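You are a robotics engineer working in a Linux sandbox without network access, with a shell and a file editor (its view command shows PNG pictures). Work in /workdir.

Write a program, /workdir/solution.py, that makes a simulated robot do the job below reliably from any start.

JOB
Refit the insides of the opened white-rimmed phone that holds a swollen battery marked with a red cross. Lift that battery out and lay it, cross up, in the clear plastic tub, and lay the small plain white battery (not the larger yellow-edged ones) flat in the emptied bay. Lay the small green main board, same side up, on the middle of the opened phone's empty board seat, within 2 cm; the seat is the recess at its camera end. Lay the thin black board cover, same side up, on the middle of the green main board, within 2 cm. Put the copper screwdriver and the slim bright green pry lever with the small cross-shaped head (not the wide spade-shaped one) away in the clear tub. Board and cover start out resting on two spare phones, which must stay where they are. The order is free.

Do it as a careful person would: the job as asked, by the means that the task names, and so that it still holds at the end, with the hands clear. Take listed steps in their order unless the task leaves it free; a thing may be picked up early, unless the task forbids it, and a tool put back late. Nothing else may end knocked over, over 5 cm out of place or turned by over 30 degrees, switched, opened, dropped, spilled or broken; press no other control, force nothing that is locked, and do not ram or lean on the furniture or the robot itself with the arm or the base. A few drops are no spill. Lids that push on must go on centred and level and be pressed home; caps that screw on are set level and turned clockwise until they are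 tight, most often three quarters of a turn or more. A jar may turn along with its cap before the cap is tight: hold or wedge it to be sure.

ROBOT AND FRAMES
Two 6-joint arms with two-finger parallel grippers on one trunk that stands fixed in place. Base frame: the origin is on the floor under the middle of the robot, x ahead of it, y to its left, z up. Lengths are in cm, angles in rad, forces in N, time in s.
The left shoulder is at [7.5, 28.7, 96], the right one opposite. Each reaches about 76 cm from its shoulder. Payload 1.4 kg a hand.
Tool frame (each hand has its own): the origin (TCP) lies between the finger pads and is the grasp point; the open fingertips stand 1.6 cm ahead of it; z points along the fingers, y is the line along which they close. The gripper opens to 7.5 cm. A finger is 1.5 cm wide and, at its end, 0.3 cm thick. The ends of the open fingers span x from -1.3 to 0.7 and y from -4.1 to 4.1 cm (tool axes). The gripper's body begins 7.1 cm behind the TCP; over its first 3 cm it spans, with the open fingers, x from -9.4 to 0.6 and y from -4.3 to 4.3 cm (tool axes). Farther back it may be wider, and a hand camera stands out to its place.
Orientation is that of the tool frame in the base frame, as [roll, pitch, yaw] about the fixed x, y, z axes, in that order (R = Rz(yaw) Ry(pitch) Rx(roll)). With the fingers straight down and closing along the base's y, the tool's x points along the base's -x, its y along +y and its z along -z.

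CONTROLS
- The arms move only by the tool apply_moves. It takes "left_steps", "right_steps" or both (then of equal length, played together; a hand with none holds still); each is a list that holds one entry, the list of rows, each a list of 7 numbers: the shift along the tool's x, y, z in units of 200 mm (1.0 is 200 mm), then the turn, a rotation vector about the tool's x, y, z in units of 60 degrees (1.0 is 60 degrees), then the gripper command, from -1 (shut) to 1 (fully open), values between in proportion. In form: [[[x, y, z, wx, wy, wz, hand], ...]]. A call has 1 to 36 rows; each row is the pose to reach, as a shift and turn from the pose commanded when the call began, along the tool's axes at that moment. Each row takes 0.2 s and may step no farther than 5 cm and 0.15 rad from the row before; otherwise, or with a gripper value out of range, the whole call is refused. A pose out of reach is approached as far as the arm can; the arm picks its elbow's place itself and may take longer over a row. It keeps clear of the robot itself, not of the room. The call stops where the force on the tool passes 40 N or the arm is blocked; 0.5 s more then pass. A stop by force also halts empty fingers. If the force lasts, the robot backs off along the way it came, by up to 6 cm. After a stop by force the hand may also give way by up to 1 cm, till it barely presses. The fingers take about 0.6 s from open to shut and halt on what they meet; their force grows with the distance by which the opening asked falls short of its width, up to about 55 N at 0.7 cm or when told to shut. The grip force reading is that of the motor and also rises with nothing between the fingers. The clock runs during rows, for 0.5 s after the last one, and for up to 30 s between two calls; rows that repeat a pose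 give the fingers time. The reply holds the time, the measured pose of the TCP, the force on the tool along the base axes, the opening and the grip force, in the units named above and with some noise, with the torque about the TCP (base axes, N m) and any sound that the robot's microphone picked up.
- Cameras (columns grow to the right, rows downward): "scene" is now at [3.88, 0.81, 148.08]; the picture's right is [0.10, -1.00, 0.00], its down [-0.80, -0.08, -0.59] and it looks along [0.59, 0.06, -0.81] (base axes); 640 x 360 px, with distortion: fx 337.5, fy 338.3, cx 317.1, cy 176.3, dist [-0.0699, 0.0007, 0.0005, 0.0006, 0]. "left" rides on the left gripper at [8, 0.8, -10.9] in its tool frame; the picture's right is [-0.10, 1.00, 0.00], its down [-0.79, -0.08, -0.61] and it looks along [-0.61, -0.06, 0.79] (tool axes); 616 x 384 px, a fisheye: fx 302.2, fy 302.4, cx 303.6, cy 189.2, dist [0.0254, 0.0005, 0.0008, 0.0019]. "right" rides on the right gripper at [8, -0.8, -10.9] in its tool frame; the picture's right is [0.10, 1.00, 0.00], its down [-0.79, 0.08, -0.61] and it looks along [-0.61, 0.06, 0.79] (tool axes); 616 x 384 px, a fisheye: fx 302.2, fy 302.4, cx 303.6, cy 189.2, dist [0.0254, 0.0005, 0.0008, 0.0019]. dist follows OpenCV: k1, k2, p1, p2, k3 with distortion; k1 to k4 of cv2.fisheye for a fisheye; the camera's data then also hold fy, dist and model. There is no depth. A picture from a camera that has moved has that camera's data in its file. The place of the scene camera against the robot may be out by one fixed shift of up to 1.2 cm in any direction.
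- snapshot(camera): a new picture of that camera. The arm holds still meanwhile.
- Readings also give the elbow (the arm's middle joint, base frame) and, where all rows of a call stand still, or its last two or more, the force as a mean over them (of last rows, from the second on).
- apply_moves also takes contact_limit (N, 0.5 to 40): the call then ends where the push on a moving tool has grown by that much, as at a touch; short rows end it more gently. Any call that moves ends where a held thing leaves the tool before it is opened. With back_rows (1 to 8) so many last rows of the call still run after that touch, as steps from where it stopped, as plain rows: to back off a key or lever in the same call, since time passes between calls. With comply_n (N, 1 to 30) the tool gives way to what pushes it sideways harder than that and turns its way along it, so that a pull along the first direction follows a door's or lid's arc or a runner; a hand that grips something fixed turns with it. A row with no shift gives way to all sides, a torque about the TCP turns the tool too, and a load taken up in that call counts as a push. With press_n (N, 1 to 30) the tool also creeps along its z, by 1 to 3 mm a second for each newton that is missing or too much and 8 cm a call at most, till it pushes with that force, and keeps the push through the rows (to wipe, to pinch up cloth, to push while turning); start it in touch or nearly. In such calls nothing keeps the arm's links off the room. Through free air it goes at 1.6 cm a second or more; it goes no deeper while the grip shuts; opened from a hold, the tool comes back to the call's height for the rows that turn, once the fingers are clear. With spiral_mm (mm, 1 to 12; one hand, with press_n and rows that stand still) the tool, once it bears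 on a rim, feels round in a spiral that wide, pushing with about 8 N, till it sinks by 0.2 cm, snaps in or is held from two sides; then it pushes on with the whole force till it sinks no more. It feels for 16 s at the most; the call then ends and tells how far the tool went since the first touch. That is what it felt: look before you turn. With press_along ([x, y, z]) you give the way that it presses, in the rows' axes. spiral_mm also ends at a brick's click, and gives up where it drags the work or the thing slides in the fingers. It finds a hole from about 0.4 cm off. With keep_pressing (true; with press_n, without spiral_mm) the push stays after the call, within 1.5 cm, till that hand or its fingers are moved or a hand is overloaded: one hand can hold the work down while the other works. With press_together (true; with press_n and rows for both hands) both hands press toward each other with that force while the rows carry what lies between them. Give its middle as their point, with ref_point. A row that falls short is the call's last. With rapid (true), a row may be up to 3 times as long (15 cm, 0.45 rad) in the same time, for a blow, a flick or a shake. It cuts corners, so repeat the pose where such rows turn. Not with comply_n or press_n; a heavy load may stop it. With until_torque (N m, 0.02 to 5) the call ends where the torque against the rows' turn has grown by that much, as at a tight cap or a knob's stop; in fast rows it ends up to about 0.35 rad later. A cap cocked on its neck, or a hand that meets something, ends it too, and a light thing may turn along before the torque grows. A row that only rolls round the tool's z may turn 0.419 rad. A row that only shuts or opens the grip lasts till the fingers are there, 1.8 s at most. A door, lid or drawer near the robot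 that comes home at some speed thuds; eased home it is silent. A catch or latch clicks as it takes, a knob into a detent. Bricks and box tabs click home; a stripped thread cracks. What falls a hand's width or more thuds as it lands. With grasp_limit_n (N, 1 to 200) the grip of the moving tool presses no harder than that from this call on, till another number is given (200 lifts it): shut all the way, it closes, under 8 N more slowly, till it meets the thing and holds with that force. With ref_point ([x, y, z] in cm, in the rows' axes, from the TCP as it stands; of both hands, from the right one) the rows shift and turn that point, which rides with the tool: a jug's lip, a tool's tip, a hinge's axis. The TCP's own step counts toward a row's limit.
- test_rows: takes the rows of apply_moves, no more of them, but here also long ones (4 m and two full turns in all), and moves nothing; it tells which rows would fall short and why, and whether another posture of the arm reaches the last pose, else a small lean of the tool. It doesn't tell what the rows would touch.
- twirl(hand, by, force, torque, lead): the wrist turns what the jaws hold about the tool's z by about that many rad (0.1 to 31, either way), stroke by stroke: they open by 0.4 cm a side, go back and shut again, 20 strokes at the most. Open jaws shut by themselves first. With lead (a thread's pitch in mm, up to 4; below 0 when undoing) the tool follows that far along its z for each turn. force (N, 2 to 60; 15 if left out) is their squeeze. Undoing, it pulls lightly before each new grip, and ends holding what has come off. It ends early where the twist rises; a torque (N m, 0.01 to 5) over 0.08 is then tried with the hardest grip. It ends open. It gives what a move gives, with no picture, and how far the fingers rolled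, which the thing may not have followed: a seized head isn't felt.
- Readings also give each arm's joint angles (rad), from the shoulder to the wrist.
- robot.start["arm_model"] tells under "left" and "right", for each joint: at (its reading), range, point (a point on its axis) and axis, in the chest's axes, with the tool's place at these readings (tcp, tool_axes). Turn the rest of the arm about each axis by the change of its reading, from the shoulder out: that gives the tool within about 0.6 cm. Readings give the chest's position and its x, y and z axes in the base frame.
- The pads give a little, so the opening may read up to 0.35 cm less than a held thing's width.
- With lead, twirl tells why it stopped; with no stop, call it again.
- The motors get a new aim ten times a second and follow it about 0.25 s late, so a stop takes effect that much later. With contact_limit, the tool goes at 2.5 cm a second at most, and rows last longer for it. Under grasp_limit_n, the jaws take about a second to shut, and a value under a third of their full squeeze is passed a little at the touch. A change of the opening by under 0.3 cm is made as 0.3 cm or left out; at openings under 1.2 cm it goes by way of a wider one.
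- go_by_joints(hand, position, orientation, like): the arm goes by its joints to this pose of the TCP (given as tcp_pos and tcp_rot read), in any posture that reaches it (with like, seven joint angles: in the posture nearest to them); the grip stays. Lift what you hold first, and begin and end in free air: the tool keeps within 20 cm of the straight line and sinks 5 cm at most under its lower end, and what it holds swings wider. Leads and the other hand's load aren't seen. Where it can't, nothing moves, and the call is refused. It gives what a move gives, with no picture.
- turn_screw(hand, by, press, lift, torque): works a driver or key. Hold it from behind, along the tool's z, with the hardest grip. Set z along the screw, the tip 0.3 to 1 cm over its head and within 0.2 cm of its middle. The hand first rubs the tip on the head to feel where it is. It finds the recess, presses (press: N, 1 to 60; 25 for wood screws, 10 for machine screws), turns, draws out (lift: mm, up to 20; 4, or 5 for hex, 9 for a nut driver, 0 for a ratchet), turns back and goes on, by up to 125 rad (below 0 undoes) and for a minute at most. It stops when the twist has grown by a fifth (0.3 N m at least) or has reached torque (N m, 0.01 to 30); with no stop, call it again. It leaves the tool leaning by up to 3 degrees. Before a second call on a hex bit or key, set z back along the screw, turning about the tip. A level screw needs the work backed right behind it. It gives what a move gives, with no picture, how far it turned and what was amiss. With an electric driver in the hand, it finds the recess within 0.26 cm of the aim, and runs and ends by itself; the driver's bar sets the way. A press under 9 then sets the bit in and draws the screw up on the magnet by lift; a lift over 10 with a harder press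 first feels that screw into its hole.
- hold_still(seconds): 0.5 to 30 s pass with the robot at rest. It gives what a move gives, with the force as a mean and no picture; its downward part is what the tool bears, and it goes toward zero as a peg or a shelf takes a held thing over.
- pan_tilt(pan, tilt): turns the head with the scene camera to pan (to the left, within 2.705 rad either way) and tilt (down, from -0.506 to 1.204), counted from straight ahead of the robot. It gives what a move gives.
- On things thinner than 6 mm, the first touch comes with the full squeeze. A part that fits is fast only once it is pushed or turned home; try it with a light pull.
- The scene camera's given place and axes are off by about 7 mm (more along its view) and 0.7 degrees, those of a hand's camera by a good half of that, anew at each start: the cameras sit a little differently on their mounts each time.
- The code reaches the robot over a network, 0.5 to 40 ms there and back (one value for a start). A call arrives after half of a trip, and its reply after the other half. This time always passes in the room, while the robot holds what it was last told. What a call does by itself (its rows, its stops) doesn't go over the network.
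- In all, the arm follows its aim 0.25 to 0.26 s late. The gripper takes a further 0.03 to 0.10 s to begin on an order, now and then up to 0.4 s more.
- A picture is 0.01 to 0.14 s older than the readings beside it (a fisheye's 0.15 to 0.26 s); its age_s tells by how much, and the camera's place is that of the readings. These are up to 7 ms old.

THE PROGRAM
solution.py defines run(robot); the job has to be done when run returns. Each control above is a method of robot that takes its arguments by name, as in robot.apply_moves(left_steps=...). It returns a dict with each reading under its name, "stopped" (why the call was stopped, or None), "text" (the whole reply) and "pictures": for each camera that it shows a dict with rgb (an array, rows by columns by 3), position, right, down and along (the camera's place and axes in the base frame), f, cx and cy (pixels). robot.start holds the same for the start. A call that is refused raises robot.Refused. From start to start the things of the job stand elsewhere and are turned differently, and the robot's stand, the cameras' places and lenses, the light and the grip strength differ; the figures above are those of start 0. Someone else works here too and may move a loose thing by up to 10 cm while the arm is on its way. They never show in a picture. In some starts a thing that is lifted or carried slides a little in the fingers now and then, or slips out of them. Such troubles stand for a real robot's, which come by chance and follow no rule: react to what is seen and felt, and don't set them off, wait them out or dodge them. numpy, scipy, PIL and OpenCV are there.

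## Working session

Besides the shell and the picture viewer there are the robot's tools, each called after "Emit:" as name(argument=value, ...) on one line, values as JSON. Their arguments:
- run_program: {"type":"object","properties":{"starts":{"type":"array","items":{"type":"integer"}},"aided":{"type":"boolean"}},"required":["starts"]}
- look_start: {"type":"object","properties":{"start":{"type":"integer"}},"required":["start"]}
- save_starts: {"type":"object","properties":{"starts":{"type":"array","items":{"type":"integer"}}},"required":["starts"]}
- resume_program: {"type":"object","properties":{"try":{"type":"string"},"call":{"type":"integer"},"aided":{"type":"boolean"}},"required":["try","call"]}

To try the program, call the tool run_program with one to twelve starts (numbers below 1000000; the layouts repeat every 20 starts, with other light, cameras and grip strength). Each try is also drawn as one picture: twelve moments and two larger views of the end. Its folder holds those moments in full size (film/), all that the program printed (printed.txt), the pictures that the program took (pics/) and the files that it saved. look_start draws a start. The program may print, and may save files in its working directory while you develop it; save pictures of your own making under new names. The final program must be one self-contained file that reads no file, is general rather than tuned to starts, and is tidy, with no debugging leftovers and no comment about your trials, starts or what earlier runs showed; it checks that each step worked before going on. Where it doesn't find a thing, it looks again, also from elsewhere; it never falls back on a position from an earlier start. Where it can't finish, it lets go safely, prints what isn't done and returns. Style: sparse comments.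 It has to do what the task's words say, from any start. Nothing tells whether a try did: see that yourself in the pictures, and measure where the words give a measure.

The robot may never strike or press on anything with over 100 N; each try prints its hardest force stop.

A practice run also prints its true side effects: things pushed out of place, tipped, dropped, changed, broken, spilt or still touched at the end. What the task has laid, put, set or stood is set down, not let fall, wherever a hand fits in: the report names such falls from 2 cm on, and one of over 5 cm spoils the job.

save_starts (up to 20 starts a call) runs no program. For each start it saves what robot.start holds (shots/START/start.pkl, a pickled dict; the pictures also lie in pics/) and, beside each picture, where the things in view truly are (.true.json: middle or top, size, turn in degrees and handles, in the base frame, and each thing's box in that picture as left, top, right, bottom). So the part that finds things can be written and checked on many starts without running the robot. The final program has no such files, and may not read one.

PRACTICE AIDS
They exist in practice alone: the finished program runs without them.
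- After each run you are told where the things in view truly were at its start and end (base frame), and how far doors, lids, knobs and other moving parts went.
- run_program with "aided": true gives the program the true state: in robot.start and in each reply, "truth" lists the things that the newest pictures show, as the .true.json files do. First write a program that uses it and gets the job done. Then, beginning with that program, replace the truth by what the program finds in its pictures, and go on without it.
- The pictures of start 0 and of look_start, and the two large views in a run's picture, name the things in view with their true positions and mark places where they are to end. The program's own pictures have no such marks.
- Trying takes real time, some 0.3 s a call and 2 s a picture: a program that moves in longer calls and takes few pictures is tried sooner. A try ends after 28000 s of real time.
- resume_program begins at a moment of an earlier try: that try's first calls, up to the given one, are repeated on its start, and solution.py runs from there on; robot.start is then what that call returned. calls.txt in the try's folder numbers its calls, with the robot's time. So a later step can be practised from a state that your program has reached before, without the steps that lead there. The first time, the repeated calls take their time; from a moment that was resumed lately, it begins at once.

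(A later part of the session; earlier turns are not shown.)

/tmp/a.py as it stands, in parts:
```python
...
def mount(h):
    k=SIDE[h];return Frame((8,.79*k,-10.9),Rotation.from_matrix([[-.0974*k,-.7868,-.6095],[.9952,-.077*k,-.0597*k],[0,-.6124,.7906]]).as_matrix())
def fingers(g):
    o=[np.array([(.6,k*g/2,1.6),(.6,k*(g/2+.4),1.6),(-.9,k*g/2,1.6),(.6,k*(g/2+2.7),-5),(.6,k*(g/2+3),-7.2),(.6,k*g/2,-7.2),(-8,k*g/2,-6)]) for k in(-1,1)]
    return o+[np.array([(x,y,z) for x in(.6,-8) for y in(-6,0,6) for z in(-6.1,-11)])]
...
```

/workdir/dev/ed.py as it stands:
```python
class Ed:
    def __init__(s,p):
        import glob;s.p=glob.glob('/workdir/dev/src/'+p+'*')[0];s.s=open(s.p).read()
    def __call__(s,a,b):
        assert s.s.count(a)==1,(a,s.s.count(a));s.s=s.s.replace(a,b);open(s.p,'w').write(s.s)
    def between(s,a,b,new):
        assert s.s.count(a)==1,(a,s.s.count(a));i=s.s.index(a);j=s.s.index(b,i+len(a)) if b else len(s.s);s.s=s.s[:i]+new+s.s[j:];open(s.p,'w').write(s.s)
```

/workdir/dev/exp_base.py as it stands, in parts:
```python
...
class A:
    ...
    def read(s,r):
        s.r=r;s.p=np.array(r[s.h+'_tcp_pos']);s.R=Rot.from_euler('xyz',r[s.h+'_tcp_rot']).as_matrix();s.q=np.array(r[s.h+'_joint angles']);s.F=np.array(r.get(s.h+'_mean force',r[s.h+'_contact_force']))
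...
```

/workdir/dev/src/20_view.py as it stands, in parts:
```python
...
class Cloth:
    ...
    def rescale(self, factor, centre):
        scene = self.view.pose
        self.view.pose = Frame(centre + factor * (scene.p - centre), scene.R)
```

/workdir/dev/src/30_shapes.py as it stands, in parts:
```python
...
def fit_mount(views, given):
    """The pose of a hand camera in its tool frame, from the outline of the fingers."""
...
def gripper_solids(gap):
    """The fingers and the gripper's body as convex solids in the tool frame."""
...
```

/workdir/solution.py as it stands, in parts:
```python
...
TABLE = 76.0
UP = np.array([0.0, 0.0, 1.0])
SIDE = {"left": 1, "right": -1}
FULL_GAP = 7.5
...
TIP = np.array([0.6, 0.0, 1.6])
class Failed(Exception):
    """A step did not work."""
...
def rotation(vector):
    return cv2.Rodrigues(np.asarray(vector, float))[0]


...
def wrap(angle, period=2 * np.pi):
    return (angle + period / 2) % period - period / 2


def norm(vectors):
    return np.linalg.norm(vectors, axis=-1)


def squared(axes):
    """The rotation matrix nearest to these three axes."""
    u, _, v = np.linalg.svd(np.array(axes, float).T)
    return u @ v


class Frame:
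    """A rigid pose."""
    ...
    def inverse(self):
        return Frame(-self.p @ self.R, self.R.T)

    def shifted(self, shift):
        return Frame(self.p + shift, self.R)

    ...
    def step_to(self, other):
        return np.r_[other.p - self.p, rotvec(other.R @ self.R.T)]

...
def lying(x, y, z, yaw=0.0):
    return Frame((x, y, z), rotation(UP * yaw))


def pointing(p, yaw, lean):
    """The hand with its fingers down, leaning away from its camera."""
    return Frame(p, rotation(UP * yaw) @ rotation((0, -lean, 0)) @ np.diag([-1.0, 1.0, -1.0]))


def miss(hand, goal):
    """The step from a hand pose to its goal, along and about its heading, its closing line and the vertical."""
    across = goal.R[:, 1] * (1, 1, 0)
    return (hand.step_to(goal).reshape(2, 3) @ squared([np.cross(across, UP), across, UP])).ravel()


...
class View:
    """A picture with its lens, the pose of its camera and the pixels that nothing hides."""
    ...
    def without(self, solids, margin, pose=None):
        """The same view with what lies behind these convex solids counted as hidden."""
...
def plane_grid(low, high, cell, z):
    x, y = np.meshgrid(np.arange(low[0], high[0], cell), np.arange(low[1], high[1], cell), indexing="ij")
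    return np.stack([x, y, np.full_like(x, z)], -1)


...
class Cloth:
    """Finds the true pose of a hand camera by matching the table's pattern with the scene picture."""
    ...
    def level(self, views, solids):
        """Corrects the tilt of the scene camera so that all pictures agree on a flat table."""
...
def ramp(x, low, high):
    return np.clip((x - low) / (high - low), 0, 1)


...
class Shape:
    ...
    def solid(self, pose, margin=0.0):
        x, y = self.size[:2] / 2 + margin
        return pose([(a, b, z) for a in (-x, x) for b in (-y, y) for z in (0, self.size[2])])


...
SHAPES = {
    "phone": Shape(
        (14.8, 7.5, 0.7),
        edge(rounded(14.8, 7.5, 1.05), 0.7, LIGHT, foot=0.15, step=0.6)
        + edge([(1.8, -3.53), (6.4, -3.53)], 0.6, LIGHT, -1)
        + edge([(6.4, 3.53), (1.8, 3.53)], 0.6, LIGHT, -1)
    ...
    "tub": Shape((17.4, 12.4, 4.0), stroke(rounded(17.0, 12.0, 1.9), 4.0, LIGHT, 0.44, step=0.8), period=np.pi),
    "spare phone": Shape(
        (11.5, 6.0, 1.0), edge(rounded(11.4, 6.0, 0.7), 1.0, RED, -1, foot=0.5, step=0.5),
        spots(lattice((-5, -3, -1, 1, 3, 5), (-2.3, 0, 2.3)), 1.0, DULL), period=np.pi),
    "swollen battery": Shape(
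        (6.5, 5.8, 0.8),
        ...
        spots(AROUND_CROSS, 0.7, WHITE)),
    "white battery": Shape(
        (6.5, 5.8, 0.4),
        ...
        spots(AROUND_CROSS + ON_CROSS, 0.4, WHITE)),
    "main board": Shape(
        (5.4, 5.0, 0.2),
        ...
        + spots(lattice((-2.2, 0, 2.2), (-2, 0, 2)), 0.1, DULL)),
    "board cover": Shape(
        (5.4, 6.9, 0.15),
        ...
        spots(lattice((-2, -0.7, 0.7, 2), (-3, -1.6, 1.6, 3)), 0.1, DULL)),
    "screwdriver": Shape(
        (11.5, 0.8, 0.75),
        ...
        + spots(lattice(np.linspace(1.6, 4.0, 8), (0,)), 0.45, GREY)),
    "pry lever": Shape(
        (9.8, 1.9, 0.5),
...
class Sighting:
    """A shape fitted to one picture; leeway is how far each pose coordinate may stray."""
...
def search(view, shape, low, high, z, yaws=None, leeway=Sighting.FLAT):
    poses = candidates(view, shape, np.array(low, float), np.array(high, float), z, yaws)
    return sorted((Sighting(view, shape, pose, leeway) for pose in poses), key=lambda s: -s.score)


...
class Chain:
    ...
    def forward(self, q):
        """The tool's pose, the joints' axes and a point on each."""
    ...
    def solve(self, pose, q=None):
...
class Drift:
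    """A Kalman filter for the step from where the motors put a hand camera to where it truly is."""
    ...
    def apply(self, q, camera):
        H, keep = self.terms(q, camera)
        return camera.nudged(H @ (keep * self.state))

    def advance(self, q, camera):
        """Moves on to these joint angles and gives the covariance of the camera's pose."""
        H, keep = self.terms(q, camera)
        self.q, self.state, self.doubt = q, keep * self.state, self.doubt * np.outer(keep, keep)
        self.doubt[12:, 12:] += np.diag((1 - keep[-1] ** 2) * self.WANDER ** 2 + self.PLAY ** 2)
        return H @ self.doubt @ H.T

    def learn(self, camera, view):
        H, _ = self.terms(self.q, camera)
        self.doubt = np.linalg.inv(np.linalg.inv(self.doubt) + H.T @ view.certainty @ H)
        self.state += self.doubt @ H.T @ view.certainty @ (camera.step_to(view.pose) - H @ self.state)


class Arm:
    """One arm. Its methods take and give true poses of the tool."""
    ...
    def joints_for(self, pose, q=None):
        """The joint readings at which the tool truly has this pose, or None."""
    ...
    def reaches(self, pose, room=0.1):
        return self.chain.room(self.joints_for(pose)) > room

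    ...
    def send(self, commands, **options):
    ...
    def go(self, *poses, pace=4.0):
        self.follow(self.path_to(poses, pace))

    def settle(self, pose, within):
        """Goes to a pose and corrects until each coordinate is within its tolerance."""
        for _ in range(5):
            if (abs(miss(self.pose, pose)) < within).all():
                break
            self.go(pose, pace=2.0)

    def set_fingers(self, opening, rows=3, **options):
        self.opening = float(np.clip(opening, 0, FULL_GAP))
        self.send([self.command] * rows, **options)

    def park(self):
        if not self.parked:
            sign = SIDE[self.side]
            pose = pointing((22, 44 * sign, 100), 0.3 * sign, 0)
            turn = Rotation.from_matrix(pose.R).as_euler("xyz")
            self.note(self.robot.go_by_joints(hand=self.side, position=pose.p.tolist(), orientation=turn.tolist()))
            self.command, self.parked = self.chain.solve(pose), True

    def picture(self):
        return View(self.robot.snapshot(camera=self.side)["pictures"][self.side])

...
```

```bash
cd /workdir/dev; python - <<'E'
from ed import Ed
e=Ed('40')
e('''    def reaches(self, pose, room=0.1):
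        return self.chain.room(self.joints_for(pose)) > room
''','''    def reaches(self, pose, room):
        return self.chain.room(self.joints_for(pose)) > room

    def eased(self, pose):
        """The pose, leaning outward about the fingertips or drawn in as far as the reach demands."""
        tip = pose(TIP)
        outward = (tip - self.chain.points[0]) * (1, 1, 0)
        outward /= norm(outward)
        for k in range(30):
            if self.reaches(pose, 0.05):
                return pose
            if k < 20 and -pose.R[2, 2] > np.cos(0.85):
                R = rotation(0.04 * np.cross(outward, UP)) @ pose.R
                pose = Frame(tip - R @ TIP, R)
            else:
                pose = pose.shifted(-outward)
        raise Failed(f"the {self.side} arm cannot reach {tip.round()}")
''')
e('''            if (abs(miss(self.pose, pose)) < within).all():
                break
            self.go(pose, pace=2.0)
''','''            self.go(pose, pace=2.0)
            if (abs(miss(self.pose, pose)) < within).all():
                break

    def rise(self, height, pace=2.0):
        self.go(self.eased(self.pose.shifted(UP * height)), pace=pace)

    def lower(self, goal, beyond):
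        """Goes down over the goal until the hand no longer follows; tells whether it touched."""
        stalls = 0
        for _ in range(25):
            height = self.pose.p[2] - goal.p[2]
            if stalls == 2 or height < -beyond:
                break
            self.go(goal.shifted(UP * (height - 0.25)))
            stalls = stalls + 1 if self.pose.p[2] - goal.p[2] > height - 0.09 else 0
            trace("    lower", miss(self.pose, goal) * DEG, stalls)
        return stalls == 2
''')
e('''        self.send([self.command] * rows, **options)
''','''        self.send([self.command] * rows, **options)

    def grip(self, force):
        for _ in range(4):
            before = self.gap
            self.set_fingers(0, grasp_limit_n=force)
            if before - self.gap < 0.06:
                break
''')
e=Ed('10')
e("    return (hand.step_to(goal).reshape(2, 3) @ squared([np.cross(across, UP), across, UP])).ravel()","    step = [goal(TIP) - hand(TIP), hand.step_to(goal)[3:]]\n    return (step @ squared([np.cross(across, UP), across, UP])).ravel()")
e('"""The step from a hand pose to its goal,','"""The fingertips\' step to their goal,')
e("along and about its heading, its closing line","along and about the heading, the closing line")
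E
cat > src/50_bench.py <<'E'
# ---------------------------------------------------------------- what lies where

class Bench:
    """Keeps track of the things on the table, in the frame of the first scene picture."""

    START_HEIGHT = {"tub": 0, "white battery": 0, "main board": 1, "board cover": 1, "pry lever": 0, "screwdriver": 0.2}
    # The score from which a sighting in a hand picture is believed.
    SURE = {"phone": 0.45, "tub": 0.5, "spare phone": 0.4, "swollen battery": 0.45, "white battery": 0.6,
            "main board": 0.42, "board cover": 0.45, "screwdriver": 0.3, "pry lever": 0.3}

    def __init__(self, robot):
        self.robot = robot
        self.arms = [Arm(robot, side) for side in SIDE]
        self.poses, self.spares = {}, []
        self.cloth = self.area = None

    def solids(self):
        return ([SHAPES[name].solid(pose, 0.6) for name, pose in self.poses.items()]
                + [SHAPES["spare phone"].solid(pose, 0.8) for pose in self.spares])

    def scene(self):
        for arm in self.arms:
            arm.park()
        view = View(self.robot.snapshot(camera="scene")["pictures"]["scene"])
        if self.cloth:
            view.pose = view.given @ self.cloth.view.given.inverse() @ self.cloth.view.pose
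        return view

    def locate(self, arm, view):
        """The view without the gripper, at the camera's true pose."""
        view = view.without(gripper_solids(view.gap), 4, arm.mount)
        camera = arm.chain.forward(view.q)[0] @ arm.mount
        doubt = arm.drift.advance(view.q, camera)
        guess = arm.drift.apply(view.q, camera)
        self.cloth.locate(view, self.solids(), guess, doubt)
        arm.drift.learn(camera, view)
        trace_view(self, arm, view, guess)
        return view

    def look(self, arm):
        return self.locate(arm, arm.picture())

    def travel(self, arm, goal, height=TABLE + 7, pace=4.0):
        """Takes a hand to the goal, crossing the table with the fingertips at this height or above."""
        for other in self.arms:
            if other is not arm:
                other.park()
        way = []
        if norm(miss(arm.pose, goal) * (1, 1, 0, 6, 6, 6)) > 2:
            way = [arm.eased(pose.shifted(UP * (height - pose(TIP)[2])))
                   for pose in (arm.pose, goal) if pose(TIP)[2] < height - 0.2]
        arm.go(*way, arm.eased(goal), pace=pace)

    def survey(self):
        """Finds the things, and the true places of the cameras."""
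        for pan, tilt in ((-0.1, 1.05), (0.3, 0.9), (-0.5, 0.9)):
            self.robot.pan_tilt(pan=pan, tilt=tilt)
            scene = self.scene()
            phone = search(scene, SHAPES["loaded phone"], (20, -40), (75, 40), TABLE)[0]
            if phone.score > 0.4:
                break
        else:
            raise Failed("the opened phone is not in sight")
        middle = phone.pose.p
        self.area = np.maximum(middle[:2] - (16, 48), (18, -65)), np.minimum(middle[:2] + (21, 40), (78, 65))
        self.poses = {"phone": phone.pose, "swollen battery": phone.pose @ BAY}
        beside = scene.without(self.solids(), 1)
        for name, height in self.START_HEIGHT.items():
            self.poses[name] = search(beside, SHAPES[name], *self.area, TABLE + height)[0].pose
        for name in ("main board", "board cover"):
            place = self.poses[name].p[:2]
            self.spares.append(search(scene, SHAPES["spare phone"], place - 5, place + 5, TABLE)[0].pose)
        self.cloth = Cloth(scene.without(self.solids(), 2), middle)
        views = self.calibrate([shot for arm in self.arms for shot in self.tour(arm)])
        self.poses["screwdriver"] = self.leads("screwdriver", views[-3:])[0].pose

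    def tour(self, arm):
        """Pictures of the phone and of what lies on this arm's side of it."""
        sign, middle = SIDE[arm.side], self.poses["phone"].p
        for offset, yaw, opening in (((-2, 15 * sign, 13), 0.0, FULL_GAP), ((-4, 11 * sign, 9), -0.5 * sign, 2.5),
                                     ((-1, 0, 6.5), 0.0, FULL_GAP)):
            arm.opening = opening
            self.travel(arm, pointing(middle + offset, yaw, 0))
            yield arm, arm.picture()

    def calibrate(self, shots):
        for arm in self.arms:
            arm.mount = fit_mount([view for owner, view in shots if owner is arm], arm.mount)
        views = [view for view in (self.locate(*shot) for shot in shots) if view.alike]
        self.cloth.level(views, self.solids())
        # The phone's known size tells the true height of the cameras.
        ratios, weights = [1.0], [0.012 ** -2]
        for view in views:
            phone, height = self.near(view, "phone", Sighting.LEVEL), view.pose.p[2] - TABLE
            if phone.score > self.SURE["phone"] and phone.seen > 0.6:
                ratios.append((view.pose.p[2] - phone.pose.p[2]) / height)
                weights.append((0.003 * (norm(view.pose.p - phone.pose.p) / 18) ** 3 / phone.seen ** 2) ** -2)
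        trace("scale", (np.array(ratios) - 1) * 100, 100 * np.array(weights) ** -0.5)
        self.cloth.rescale(np.average(ratios, weights=weights), self.poses["phone"].p)
        for arm in self.arms:
            arm.drift = Drift(arm.chain)
        return [self.locate(*shot) for shot in shots]

    def near(self, view, name, leeway, reach=1.5, turn=0.12):
        """The best sighting of a thing round the place where it was last seen."""
        shape, pose = SHAPES[name], self.poses[name]
        yaws = pose.yaw + np.array([-1, 1]) * min(turn, shape.period / 2)
        found = search(view, shape, pose.p[:2] - reach, pose.p[:2] + reach, pose.p[2], yaws, leeway)
        found.append(Sighting(view, shape, pose, leeway))
        best = max(found, key=lambda sighting: self.merit(name, sighting))
        return max(best, Sighting(view, shape, best.pose, leeway), key=lambda sighting: sighting.score)

    def merit(self, name, sighting):
        """The score, unless the sighting is of the other battery."""
        if name == "white battery":
            if Sighting(sighting.view, SHAPES["swollen battery"], sighting.pose).score > 0.85 * sighting.score:
                return 0.0
        return sighting.score

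    def spot(self, view, name, leeway=Sighting.LEVEL, turn=0.12, trust=1.0):
        """Finds a thing in a hand picture, also if it has been moved, and notes its pose."""
        for reach, turn, needed in ((1.5, turn, trust), (11, np.pi, 1.0)):
            found = self.near(view, name, leeway, reach, turn)
            trace_sighting(self, name, found, reach)
            if self.merit(name, found) > needed * self.SURE[name]:
                self.poses[name] = found.pose
                return found.pose
        raise Lost(name)

    def leads(self, name, views):
        """Where a thing might be, likeliest first."""
        found = [sighting for view in views for sighting in search(view, SHAPES[name], *self.area, TABLE + 0.3)]
        work = self.poses["phone"].p
        found.sort(key=lambda sighting: 0.005 * norm(sighting.pose.p - work) - self.merit(name, sighting))
        return [a for i, a in enumerate(found) if all(norm(a.pose.p - b.pose.p) > 4 for b in found[:i])]

    def inspect(self, place, yaw=0.0, height=9.0):
        """A picture of a place from above, by the nearer hand."""
        arm = min(self.arms, key=lambda arm: norm(place[:2] - arm.chain.points[0, :2]) + 6 * arm.parked)
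        arm.opening = FULL_GAP
        self.travel(arm, pointing((*place[:2], TABLE + height), -yaw * SIDE[arm.side], 0))
        return self.look(arm)

    def find(self, name):
        """Looks for a lost thing: where it was, where the head sees its like, then all over the table."""
        def places():
            last = self.poses[name].p
            yield last, 0.0
            for lead in self.leads(name, [self.scene()])[:3]:
                yield lead.pose.p, 0.0
            yield last, 0.9
            for place in plane_grid(self.area[0] + 9, self.area[1] - 4, 16.0, TABLE).reshape(-1, 3):
                yield place, 0.0

        known = self.poses[name]
        for place, yaw in places():
            try:
                view = self.inspect(place, yaw)
                for height in (0, 1) if name in GRIPS else (0,):
                    self.poses[name] = lying(*place[:2], TABLE + height, known.yaw)
                    with suppress(Lost):
                        return self.spot(view, name, turn=np.pi)
            except Failed as trouble:
                trace("find", trouble)
            self.poses[name] = known
        raise Failed(f"the {name} is nowhere to be seen")


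E
cat > src/60_job.py <<'E'
# ---------------------------------------------------------------- the job

ENDS, SIDES = (0.0, np.pi), (np.pi / 2, -np.pi / 2)
# turns: of the hand against the thing; along: where it is pinched; spare: extra opening; force: of the grip.
Grip = namedtuple("Grip", "turns along spare force")
GRIPS = {
    "swollen battery": Grip(ENDS, 0.0, 0.9, 10),
    "screwdriver": Grip(ENDS, -0.5, 1.8, 15),
    "pry lever": Grip(ENDS, 0.3, 1.8, 12),
    "white battery": Grip(ENDS, 0.0, 1.3, 12),
    "main board": Grip(ENDS + SIDES, 0.0, 0.9, 8),
    "board cover": Grip(ENDS, 0.0, 0.6, 8),
}
LEANS = np.radians([0, 6, 12, 18, 24, 29, 34, 38, 42, 46, -7, -14, -21])
# A pose at which a thing may end, in the frame of another thing or of the table (None).
Goal = namedtuple("Goal", "cost anchor pose")
Plan = namedtuple("Plan", "cost arm grasp width goal")
# Tolerances of a hand's pose, in the order of miss().
FINE_PICK = np.array([0.3, 0.1, 0.3, 0.007, 0.02, 0.025])
FINE_PLACE = np.array([0.08, 0.12, 0.3, 0.012, 0.02, 0.012])
ROUGH = np.array([0.3, 0.3, 0.4, 0.02, 0.03, 0.04])


def pinch(point, turn, lean):
    """The hand's pose that has the lowest part of its fingertips at this point."""
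    hand = pointing((0, 0, 0), turn, lean)
    corners = hand([TIP, TIP * (-1, 1, 1)])
    share = np.clip(0.5 + 4 * lean, 0, 1)
    return hand.shifted(point - np.r_[(share * corners[0] + (1 - share) * corners[1])[:2], corners[:, 2].min()])


def depth_inside(points, pose, size, radius=0.7):
    """How far points lie inside the rounded outline of a thing, seen from above."""
    beyond = abs(pose.inverse()(points)[..., :2]) - size[:2] / 2 + radius
    return radius - norm(np.maximum(beyond, 0)) - np.minimum(beyond.max(-1), 0)


class Job:
    def __init__(self, robot):
        self.robot, self.bench = robot, Bench(robot)
        self.finished = set()

    @property
    def poses(self):
        return self.bench.poses

    def resolve(self, goal):
        return self.poses[goal.anchor] @ goal.pose if goal.anchor else goal.pose

    def goals(self, name):
        if name == "white battery":
            return [Goal(0, "phone", BAY)]
        if name == "main board":
            return [Goal(0.3 * (turn in ENDS), "phone", SEAT @ lying(0.05, 0, 0, turn)) for turn in SIDES + ENDS]
        if name == "board cover":
            return [Goal(0, "phone", SEAT @ lying(0.05, 0, 0.2, turn)) for turn in ENDS]
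        if name == "swollen battery":
            return [Goal(abs(y), "tub", lying(0, y, 1.7, turn)) for y in (0, -1.2, 1.2) for turn in ENDS + SIDES]
        stowed = [self.poses["tub"].inverse()(self.poses[other].p)[1] for other in ("screwdriver", "pry lever")
                  if other != name and other in self.finished]
        return [Goal(cost + sum(abs(y - taken) < 1 for taken in stowed), "tub", lying(0, y, 1.7, turn))
                for cost, y in ((0, -3.6), (0, 3.6), (2, -2), (2, 2)) for turn in ENDS]

    def in_place(self, name):
        pose = self.poses[name]
        if name == "white battery":
            off = (self.poses["phone"] @ BAY).inverse() @ pose
            trace("   off", off.p, np.degrees(off.yaw), np.degrees(off.tilt))
            return abs(off.p[0]) < 0.22 and abs(off.p[1]) < 0.36 and abs(off.yaw) < 0.06
        if name in ("main board", "board cover"):
            below = self.poses["main board"] if name == "board cover" else self.poses["phone"] @ SEAT
            trace("   off", pose.p - below.p)
            return norm((pose.p - below.p)[:2]) < 0.8
        tub = SHAPES["tub"]
        return depth_inside(SHAPES[name].solid(pose), self.poses["tub"], tub.size).min() > 0.3

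    # ---- planning

    def footing_cost(self, name, hand, width):
        """Whether a finger would have to climb the edge of a spare phone as it closes."""
        cost = 0.0
        for spare in self.bench.spares:
            for sign in (-1, 1):
                shut, wide = (depth_inside(hand([(x, sign * gap / 2, 1.6) for x in (0, 0.6)]), spare,
                                           SHAPES["spare phone"].size).max()
                              for gap in (width, width + GRIPS[name].spare))
                cost += 2 * ramp(shut, -0.4, -0.1) * ramp(wide, 0.45, 0.1)
        return cost

    def workable(self, arm, hand, gap, room=0.13):
        x, y, z = (hand.inverse() @ self.poses["tub"])(SHAPES["tub"].points).T
        back = 1.6 - z
        touching = (back > -0.5) & (x < 1.1) & (x > -1.2 - 0.9 * back) & (abs(y) < gap / 2 + 0.6 + 0.3 * back)
        touching |= norm(np.c_[x, y, z] - arm.mount.p) < 4
        return not touching.any() and arm.reaches(hand, room)

    def plan(self, name, pose, goals, limit=np.inf):
        """The cheapest way to take a thing from this pose to one of the goals, or None."""
        grip, size, options = GRIPS[name], SHAPES[name].size, []
        for turn, lean, shift in product(grip.turns, LEANS, (0, -1, 1) if name == "main board" else (0,)):
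            width = {"pry lever": 0.7}.get(name, size[int(turn in ENDS)])
            grasp = pinch((grip.along + shift * np.cos(turn), shift * np.sin(turn), 0), turn, lean)
            cost = (8 if lean > 0 else 20) * lean ** 2 + 0.3 * abs(shift) + self.footing_cost(name, pose @ grasp, width)
            for arm in self.bench.arms:
                far = 0.01 * norm(pose.p - arm.chain.points[0]) + 0.1 * arm.parked
                options += [Plan(cost + far + goal.cost, arm, grasp, width, goal) for goal in goals]
        can_pick = {}
        for plan in sorted(options, key=lambda plan: plan.cost):
            if plan.cost > limit:
                break
            if (plan.arm, plan.grasp) not in can_pick:
                can_pick[plan.arm, plan.grasp] = self.workable(plan.arm, pose @ plan.grasp, plan.width + grip.spare)
            if can_pick[plan.arm, plan.grasp]:
                if self.workable(plan.arm, self.resolve(plan.goal) @ plan.grasp, plan.width):
                    return plan
        return None

    def free_places(self, name):
        """Places on the table near the phone with room for a thing and the fingers."""
        others = [(pose, SHAPES[other].size) for other, pose in self.poses.items() if other != name]
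        others += [(pose, SHAPES["spare phone"].size) for pose in self.bench.spares]
        middle = self.bench.cloth.middle
        places = plane_grid(middle[:2] - (7, 32), middle[:2] + (12, 32), 1.0, TABLE).reshape(-1, 3)
        room = np.min([-depth_inside(places, *other) for other in others], axis=0)
        places, kept = places[room > 5.6], []
        for place in places[np.argsort(norm(places - self.poses["phone"].p))]:
            if all(norm(place - other) > 9 for other in kept):
                kept.append(place)
        return kept[:4]

    def route(self, name):
        """A direct plan, or else one that first lays the thing where it can be gripped anew."""
        pose, goals = self.poses[name], self.goals(name)
        best = self.plan(name, pose, goals)
        for place in self.free_places(name) if best is None or best.cost > 5 else ():
            for turn in np.arange(8) * np.pi / 4:
                stop = lying(*place, self.poses["phone"].yaw + turn)
                limit = min(best.cost - 3.5, 4.5) if best else 4.5
                onward = self.plan(name, stop, goals, limit)
                first = onward and self.plan(name, pose, [Goal(onward.cost + 3, None, stop)], best.cost if best else 12)
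                best = first or best
            if best and not best.goal.anchor:
                break
        if best is None:
            raise Failed(f"no hand can take the {name} to its place")
        trace("  plan", name, best.arm.side, best.cost, "lean", np.degrees(np.arcsin(-best.grasp.R[2, 0])), "width", best.width, best.goal.anchor, best.goal.pose.p, best.goal.pose.yaw)
        return best

    # ---- handling

    @staticmethod
    def touch_down(arm, goal, aim, within, hover, beyond):
        """Brings the hand down on the goal, which aim() finds anew in a fresh picture."""
        for _ in range(4):
            for _ in range(4):
                arm.settle(goal.shifted(UP * hover), within)
                goal = aim()
                trace("   hover", miss(arm.pose, goal.shifted(UP * hover)) * DEG)
                if (abs(miss(arm.pose, goal.shifted(UP * hover))) < 2 * within).all():
                    break
            arm.lower(goal, beyond)
            goal = aim()
            trace("   touch", miss(arm.pose, goal) * DEG, "tip", arm.pose(TIP))
            if (abs(miss(arm.pose, goal)) < 1.6 * within)[[0, 1, 5]].all():
                return
            arm.rise(hover)
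        arm.lower(goal, beyond)

    def pick(self, name):
        """Lifts a thing and gives the plan for it."""
        bench, grip = self.bench, GRIPS[name]
        plan = self.route(name)
        for _ in range(4):
            arm, expected = plan.arm, self.poses[name]
            arm.opening = FULL_GAP
            bench.travel(arm, (expected @ plan.grasp).shifted(UP * 5))
            pose = bench.spot(bench.look(arm), name, turn=np.pi)
            if norm(pose.p - expected.p) < 2 and abs(wrap(pose.yaw - expected.yaw)) < 0.15:
                if self.workable(arm, pose @ plan.grasp, plan.width + grip.spare, 0.06):
                    break
            plan = self.route(name)
        else:
            raise Failed(f"the {name} does not stay in sight")

        def aim():
            found = bench.spot(bench.look(arm), name, trust=0.7)
            if norm(found.p - pose.p) > 2:
                raise Failed(f"the {name} has moved")
            return found @ plan.grasp

        arm.opening = min(plan.width + grip.spare, FULL_GAP)
        within = FINE_PICK if grip.spare < 1.5 else ROUGH
        self.touch_down(arm, pose @ plan.grasp, aim, within, SHAPES[name].size[2] + 0.7, 0.6)
        arm.grip(grip.force)
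        trace("   gripped", arm.gap)
        if abs(arm.gap - plan.width) > 0.6:
            raise Failed(f"the fingers missed the {name}")
        arm.load = arm.pose.inverse() @ self.poses[name]
        arm.rise(0.6, pace=0.15)
        arm.rise(1.2, pace=1.0)
        trace("   lifted", arm.gap)
        if abs(arm.gap - plan.width) > 0.45:
            raise Failed(f"the {name} did not come up")
        return plan

    def look_loaded(self, arm, name):
        """Takes a picture, notes how the thing sits in the fingers and gives the rest of the view."""
        shape = SHAPES[name]
        self.poses[name] = arm.pose @ arm.load
        view = self.bench.look(arm)
        tilt = 0.08 if shape.size[1] > 2 else 1e-3
        self.poses[name] = arm.pose @ arm.load
        found = self.bench.near(view, name, (1, 1, 0.15, tilt, 0.08, 0.1), 1.0)
        trace_sighting(self.bench, name, found, "held")
        if found.score > 0.7 * Bench.SURE[name]:
            self.poses[name], arm.load = found.pose, arm.pose.inverse() @ found.pose
        return view.without([shape.solid(self.poses[name], 0.1)], 1)

    def place(self, name, plan):
        arm, bench, anchor = plan.arm, self.bench, plan.goal.anchor

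        def target():
            return self.resolve(plan.goal) @ arm.load.inverse()

        def aim():
            view = self.look_loaded(arm, name)
            if anchor:
                bench.spot(view, anchor, Sighting.FLAT, trust=0.7)
            return arm.eased(target())

        self.look_loaded(arm, name)
        goal = target()
        for _ in range(3):
            way = np.linspace(arm.pose(TIP), goal(TIP), 20)
            near_tub = depth_inside(way, self.poses["tub"], SHAPES["tub"].size).max() > -norm(SHAPES[name].size) / 2 - 1
            height = TABLE + (5.0 if near_tub else 3.0)
            above = goal.shifted(UP * (height - goal(TIP)[2]))
            bench.travel(arm, above, height, pace=2.5)
            goal = aim()
            if norm(miss(arm.pose, goal)[:2]) < 1.5:
                break
        fine = name == "white battery" and anchor
        within = FINE_PLACE if fine else ROUGH if anchor != "phone" else 1.5 * FINE_PLACE
        self.touch_down(arm, goal, aim, within, 1.6 if anchor == "tub" else 1.0, 1.6 if anchor == "tub" else 0.5)
        arm.set_fingers(arm.gap + (0.5 if fine else 0.9))
        arm.load = None
        arm.rise(1.0, pace=0.5)
        arm.rise(3.5)
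        arm.set_fingers(FULL_GAP, rows=2)
        view = bench.look(arm)
        bench.spot(view, name, trust=0.7)
        if anchor:
            bench.spot(view, anchor, Sighting.FLAT, trust=0.7)

    def let_go(self):
        """Sets down whatever a hand still holds and lifts the hands clear."""
        for arm in self.bench.arms:
            if arm.parked:
                continue
            with suppress(Failed, self.robot.Refused):
                if arm.load and arm.gap > 0.3:
                    arm.lower(arm.pose, 8)
            with suppress(Failed, self.robot.Refused):
                arm.load = None
                arm.set_fingers(arm.gap + 0.8 * (arm.opening == 0))
                arm.rise(max(TABLE + 7 - arm.pose(TIP)[2], 0.5))
            if arm.adrift:
                arm.park()

    def transfer(self, name):
        lost = None
        for _ in range(7):
            try:
                if lost:
                    self.bench.find(lost)
                    lost = None
                if self.in_place(name):
                    self.finished.add(name)
                    return
                self.place(name, self.pick(name))
            except (Failed, self.robot.Refused) as trouble:
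                print(f"{name}: {trouble}")
                trace("TROUBLE", name, trouble)
                self.let_go()
                if lost:
                    return
                lost = trouble.name if isinstance(trouble, Lost) else name

    def run(self):
        self.bench.survey()
        for name in GRIPS:
            trace("=====", name)
            self.transfer(name)
        self.bench.scene()


def run(robot):
    job = Job(robot)
    try:
        job.run()
    except (Failed, robot.Refused) as trouble:
        print("Stopped:", trouble)
        job.let_go()
    left = [name for name in GRIPS if name not in job.finished]
    print("Not done: " + ", ".join(left) if left else "All six things are in place.")
E
python - <<'E'
from ed import Ed
e=Ed('10')
e("import numpy as np\nimport cv2\n","from collections import namedtuple\nfrom contextlib import suppress\nfrom itertools import product\n\nimport cv2\nimport numpy as np\n")
e('''    """A step did not work."""
''','''    """A step did not work."""


class Lost(Failed):
    def __init__(self, name):
        super().__init__(f"the {name} is not where it was")
        self.name = name
''')
e=Ed('20')
e("        self.view = view\n","        self.view, self.middle = view, middle\n")
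e=Ed('40')
e("        self.command, self.opening, self.parked = self.q, FULL_GAP, False\n","""        self.command, self.opening, self.load = self.q, FULL_GAP, None
        # After a stop the commanded pose is unknown (adrift) until the arm is parked.
        self.parked, self.adrift = False, True
""")
e("                self.command = self.q\n","                self.command, self.adrift = self.q, True\n")
e("self.command, self.parked = self.chain.solve(pose), True","self.command, self.parked, self.adrift = self.chain.solve(pose), True, False")
e("            sign = SIDE[self.side]\n","            if self.pose(TIP)[2] < TABLE + 9:\n                self.rise(TABLE + 10 - self.pose(TIP)[2], pace=4.0)\n            sign = SIDE[self.side]\n")
E
cat > wrap.py <<'E'


# ================================================================ dev wrapper
import pickle, sys, time, traceback
np.set_printoptions(precision=2, suppress=True, linewidth=200)
DEG = np.array([1, 1, 1, 57.3, 57.3, 57.3])
NOTES = []
class Spy:
    def __init__(s, robot):
        s.robot = robot; s.start = robot.start; s.Refused = robot.Refused; s.log = [('start', {}, robot.start)]
    def __getattr__(s, name):
        def call(**kw):
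            r = getattr(s.robot, name)(**kw); s.log.append((name, kw, r))
            extra = {k: v for k, v in r.items() if k not in s.start and 'mean' not in k and 'allow' not in k and k != 'taken'}
            if extra or r.get('stopped'): trace('!!', name, r.get('stopped'), extra)
            return r
        return call
def trace(*a):
    print('[%d]' % (len(SPY.log) - 1), *[round(float(x), 2) if isinstance(x, (float, np.floating)) else x for x in a], file=OUT)
def pack(f): return None if f is None else (f.p, f.R)
def trace_view(bench, arm, view, guess):
    idx = next(i for i in range(len(SPY.log) - 1, 0, -1) if SPY.log[i][0] == 'snapshot' and np.array_equal(list(SPY.log[i][2]['pictures'].values())[0]['rgb'][:20], view.rgb[:20]))
    NOTES.append(('view', idx, arm.side, pack(view.pose), pack(arm.mount), view.gap, view.q, {k: pack(v) for k, v in bench.poses.items()}, pack(arm.load), pack(guess), pack(bench.cloth.view.pose), view.alike))
    trace('    view', idx, arm.side[0], view.alike, guess.step_to(view.pose) * DEG)
TRUE = {'phone': 'opened phone', 'tub': 'parts tub', 'white battery': 'spare battery'}
def trace_sighting(bench, name, s, tag):
    t = SPY.log[-1][2].get('truth') or []
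    t = [x for x in (t if isinstance(t, list) else t['things']) if x['name'] == TRUE.get(name, name) and 'centre' in x]
    NOTES.append(('sight', len(SPY.log) - 1, name, pack(s.pose), s.score, tag))
    trace('    see', name, tag, 'score', s.score, 'seen', s.seen, s.pose.p, 'yaw', np.degrees(s.pose.yaw), 'tilt', np.degrees(s.pose.tilt), *(['true', t[0]['centre'], t[0].get('foot_top_z')] if t else []))
_run = run
def run(robot):
    global SPY, OUT
    SPY = Spy(robot); OUT = open('out.txt', 'w', buffering=1); t = time.process_time()
    try: _run(SPY)
    finally:
        trace('cpu', time.process_time() - t); pickle.dump(SPY.log, open('log.pkl', 'wb')); pickle.dump(NOTES, open('notes.pkl', 'wb'))
E
cat > build.sh <<'E'
cd /workdir/dev
if [ "$1" = final ]; then cat src/*.py | grep -v '^ *trace\(_[a-z]*\)\?(' > ../solution.py; else cat src/*.py $2 wrap.py > ../solution.py; fi
python -c "compile(open('/workdir/solution.py').read(),'s','exec')"; wc ../solution.py
E
sh build.sh
```

```text
 1398  8180 66248 ../solution.py
```

Emit:
run_program(starts=[21,28], aided=true)

```text
start 21: the program ran to its end; ended at 276 s after 233 calls; force stops 0; side effects: none; picture: runs/008_start21/film.png
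truly, at the start (base frame, cm): screwdriver middle [35.6, -5.0, 76.5], turned -92.0 degrees; parts tub middle [47.3, -19.1, 78.0], turned -77.0 degrees; pry lever middle [33.0, -9.0, 76.2], turned 0.0 degrees; swollen battery middle [39.4, 4.9, 76.8], turned -90.0 degrees; parts tub top [47.3, -19.1, 76.4], turned -77.0 degrees; spare battery middle [32.3, -28.6, 76.2], turned 13.0 degrees; battery bay top [39.1, 4.9, 76.4], turned -90.0 degrees; main board middle [49.4, 15.1, 77.1], turned 63.0 degrees; board cover seat top [45.4, 5.0, 76.5], turned -90.0 degrees; board cover middle [36.0, 19.0, 77.1], turned -90.0 degrees; speaker module middle [34.7, 5.0, 76.6], turned -90.0 degrees; swivel cap middle [29.7, -5.0, 77.0], turned to 0.0 degrees (shut 0.0, open 360.0); opened phone middle [41.0, 5.0, 76.4], turned -90.0 degrees; phone middle [36.0, 19.0, 76.5], turned 0.0 degrees; small phone frame middle [46.5, -19.5, 76.7], turned 11.0 degrees; small phone frame middle [48.0, -19.3, 77.4], turned 16.0 degrees
truly, at the end (base frame, cm): screwdriver middle [51.8, -18.0, 76.8], turned -167.0 degrees; parts tub middle [47.5, -19.1, 78.0], turned -77.0 degrees; pry lever middle [44.0, -19.7, 77.3], turned -169.0 degrees; swollen battery middle [48.2, -18.9, 78.1], turned 9.0 degrees; parts tub top [47.5, -19.1, 76.4], turned -77.0 degrees; spare battery middle [39.1, 5.2, 76.6], turned -90.0 degrees; battery bay top [39.0, 5.1, 76.4], turned -90.0 degrees; board cover seat top [45.3, 5.3, 76.5], turned -90.0 degrees; board cover middle [45.3, 5.4, 76.6], turned -90.0 degrees; phone middle [36.0, 19.0, 76.5], turned 0.0 degrees; small phone frame middle [46.1, -19.6, 76.7], turned 11.0 degrees; screw dish middle [56.5, -37.5, 76.7], turned -90.0 degrees; small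 phone frame middle [48.5, -19.1, 77.4], turned 13.0 degrees; tiny screw middle [34.4, 8.3, 76.6], turned -90.0 degrees; small phone middle [50.1, 18.2, 76.5], turned 0.0 degrees
truly, parts that move: swivel cap turns from 0 (shut) to 360 (open) degrees: 0 at the start, 0 to 3.6 on the way, 3.6 at the end; wallet flap turns from 178 (shut) to 0 (open) degrees: 0 at the start, 0 to 0 on the way, 0 at the end; tweezer leg turns from 0 (shut) to 3 (open) degrees: -0 at the start, -0 to -0 on the way, -0 at the end; power key slides from 0 (shut) to 1 (open) mm: -0 at the start, -0 to -0 on the way, -0 at the end
board cover: the left arm stopped short: stopped in row 1 (left hand): the held thing left the tool; the commanded pose is now the measured one
All six things are in place.

start 28: the program ran to its end; ended at 667 s after 465 calls; force stops 0; side effects: work phone on the floor; battery on the floor; picture: runs/008_start28/film.png
truly, at the start (base frame, cm): screwdriver middle [40.6, -10.0, 76.5], turned -92.0 degrees; parts tub middle [53.0, -16.0, 78.0], turned -90.0 degrees; pry lever middle [38.0, -14.0, 76.2], turned 0.0 degrees; swollen battery middle [44.3, -0.1, 76.8], turned -90.0 degrees; parts tub top [53.0, -16.0, 76.4], turned -90.0 degrees; spare battery middle [41.1, -26.8, 76.2], turned 68.0 degrees; battery bay top [44.1, -0.1, 76.4], turned -90.0 degrees; main board middle [54.4, 9.8, 77.1], turned 137.0 degrees; board cover seat top [50.4, 0.0, 76.5], turned -90.0 degrees; board cover middle [41.0, 14.0, 77.1], turned -90.0 degrees; swivel cap middle [34.7, -10.0, 77.0], turned to 0.0 degrees (shut 0.0, open 360.0); speaker module middle [39.7, 0.0, 76.6], turned -90.0 degrees; phone middle [41.0, 14.0, 76.5], turned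 0.0 degrees; small phone frame middle [52.1, -16.2, 76.7], turned -2.0 degrees; small phone frame middle [53.6, -16.3, 77.4], turned 3.0 degrees; opened phone middle [46.0, 0.0, 76.4], turned -90.0 degrees
truly, at the end (base frame, cm): screwdriver middle [57.5, -16.3, 76.8], turned -179.0 degrees; parts tub middle [53.0, -16.0, 78.0], turned -90.0 degrees; pry lever middle [56.3, -15.9, 77.9], turned -180.0 degrees; swollen battery middle [52.2, -16.1, 78.1], turned 2.0 degrees; parts tub top [53.0, -16.0, 76.4], turned -90.0 degrees; spare battery middle [22.2, -41.8, 0.2], turned -108.0 degrees; battery bay top [26.9, -25.4, 0.4], turned 141.0 degrees; board cover seat top [23.0, -30.4, 0.5], turned 141.0 degrees; board cover middle [50.3, -0.1, 76.2], turned -90.0 degrees; phone middle [41.2, 13.9, 76.5], turned 0.0 degrees; power key middle [44.3, 15.9, 76.5], slid to -0.0 (shut 0.0, open 0.1)
truly, parts that move: swivel cap turns from 0 (shut) to 360 (open) degrees: 0 at the start, -27.7 to 0 on the way, -27.7 at the end; wallet flap turns from 178 (shut) to 0 (open) degrees: 0 at the start, 0 to 0 on the way, 0 at the end; tweezer leg turns from 0 (shut) to 3 (open) degrees: -0 at the start, -0 to -0 on the way, -0 at the end; temperature dial turns from 0 (shut) to 120 (open) degrees: 0 at the start, 0 to 0 on the way, 0 at the end; warming plate switch turns from -12 (shut) to 12 (open) degrees: -12 at the start, -12 to -12 on the way, -12 at the end; power key slides from 0 (shut) to 1 (open) mm: -0 at the start, -0 to -0 on the way, -0 at the end; charger switch turns from -12 (shut) to 12 (open) degrees: -12 at the start, -12 to -12 on the way, -12 at the end
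swollen battery: the tub is not where it was
screwdriver: the screwdriver is not where it was
screwdriver: the right arm stopped short: None
screwdriver: the right arm stopped short: None
pry lever: the tub is not where it was
white battery: the white battery is not where it was
white battery: the white battery is not where it was
white battery: the white battery is not where it was
white battery: the white battery is not where it was
white battery: the white battery is not where it was
white battery: the white battery is not where it was
main board: the phone is not where it was
main board: the phone is nowhere to be seen
board cover: the phone is not where it was
board cover: the phone is nowhere to be seen
Not done: white battery, main board, board cover
```

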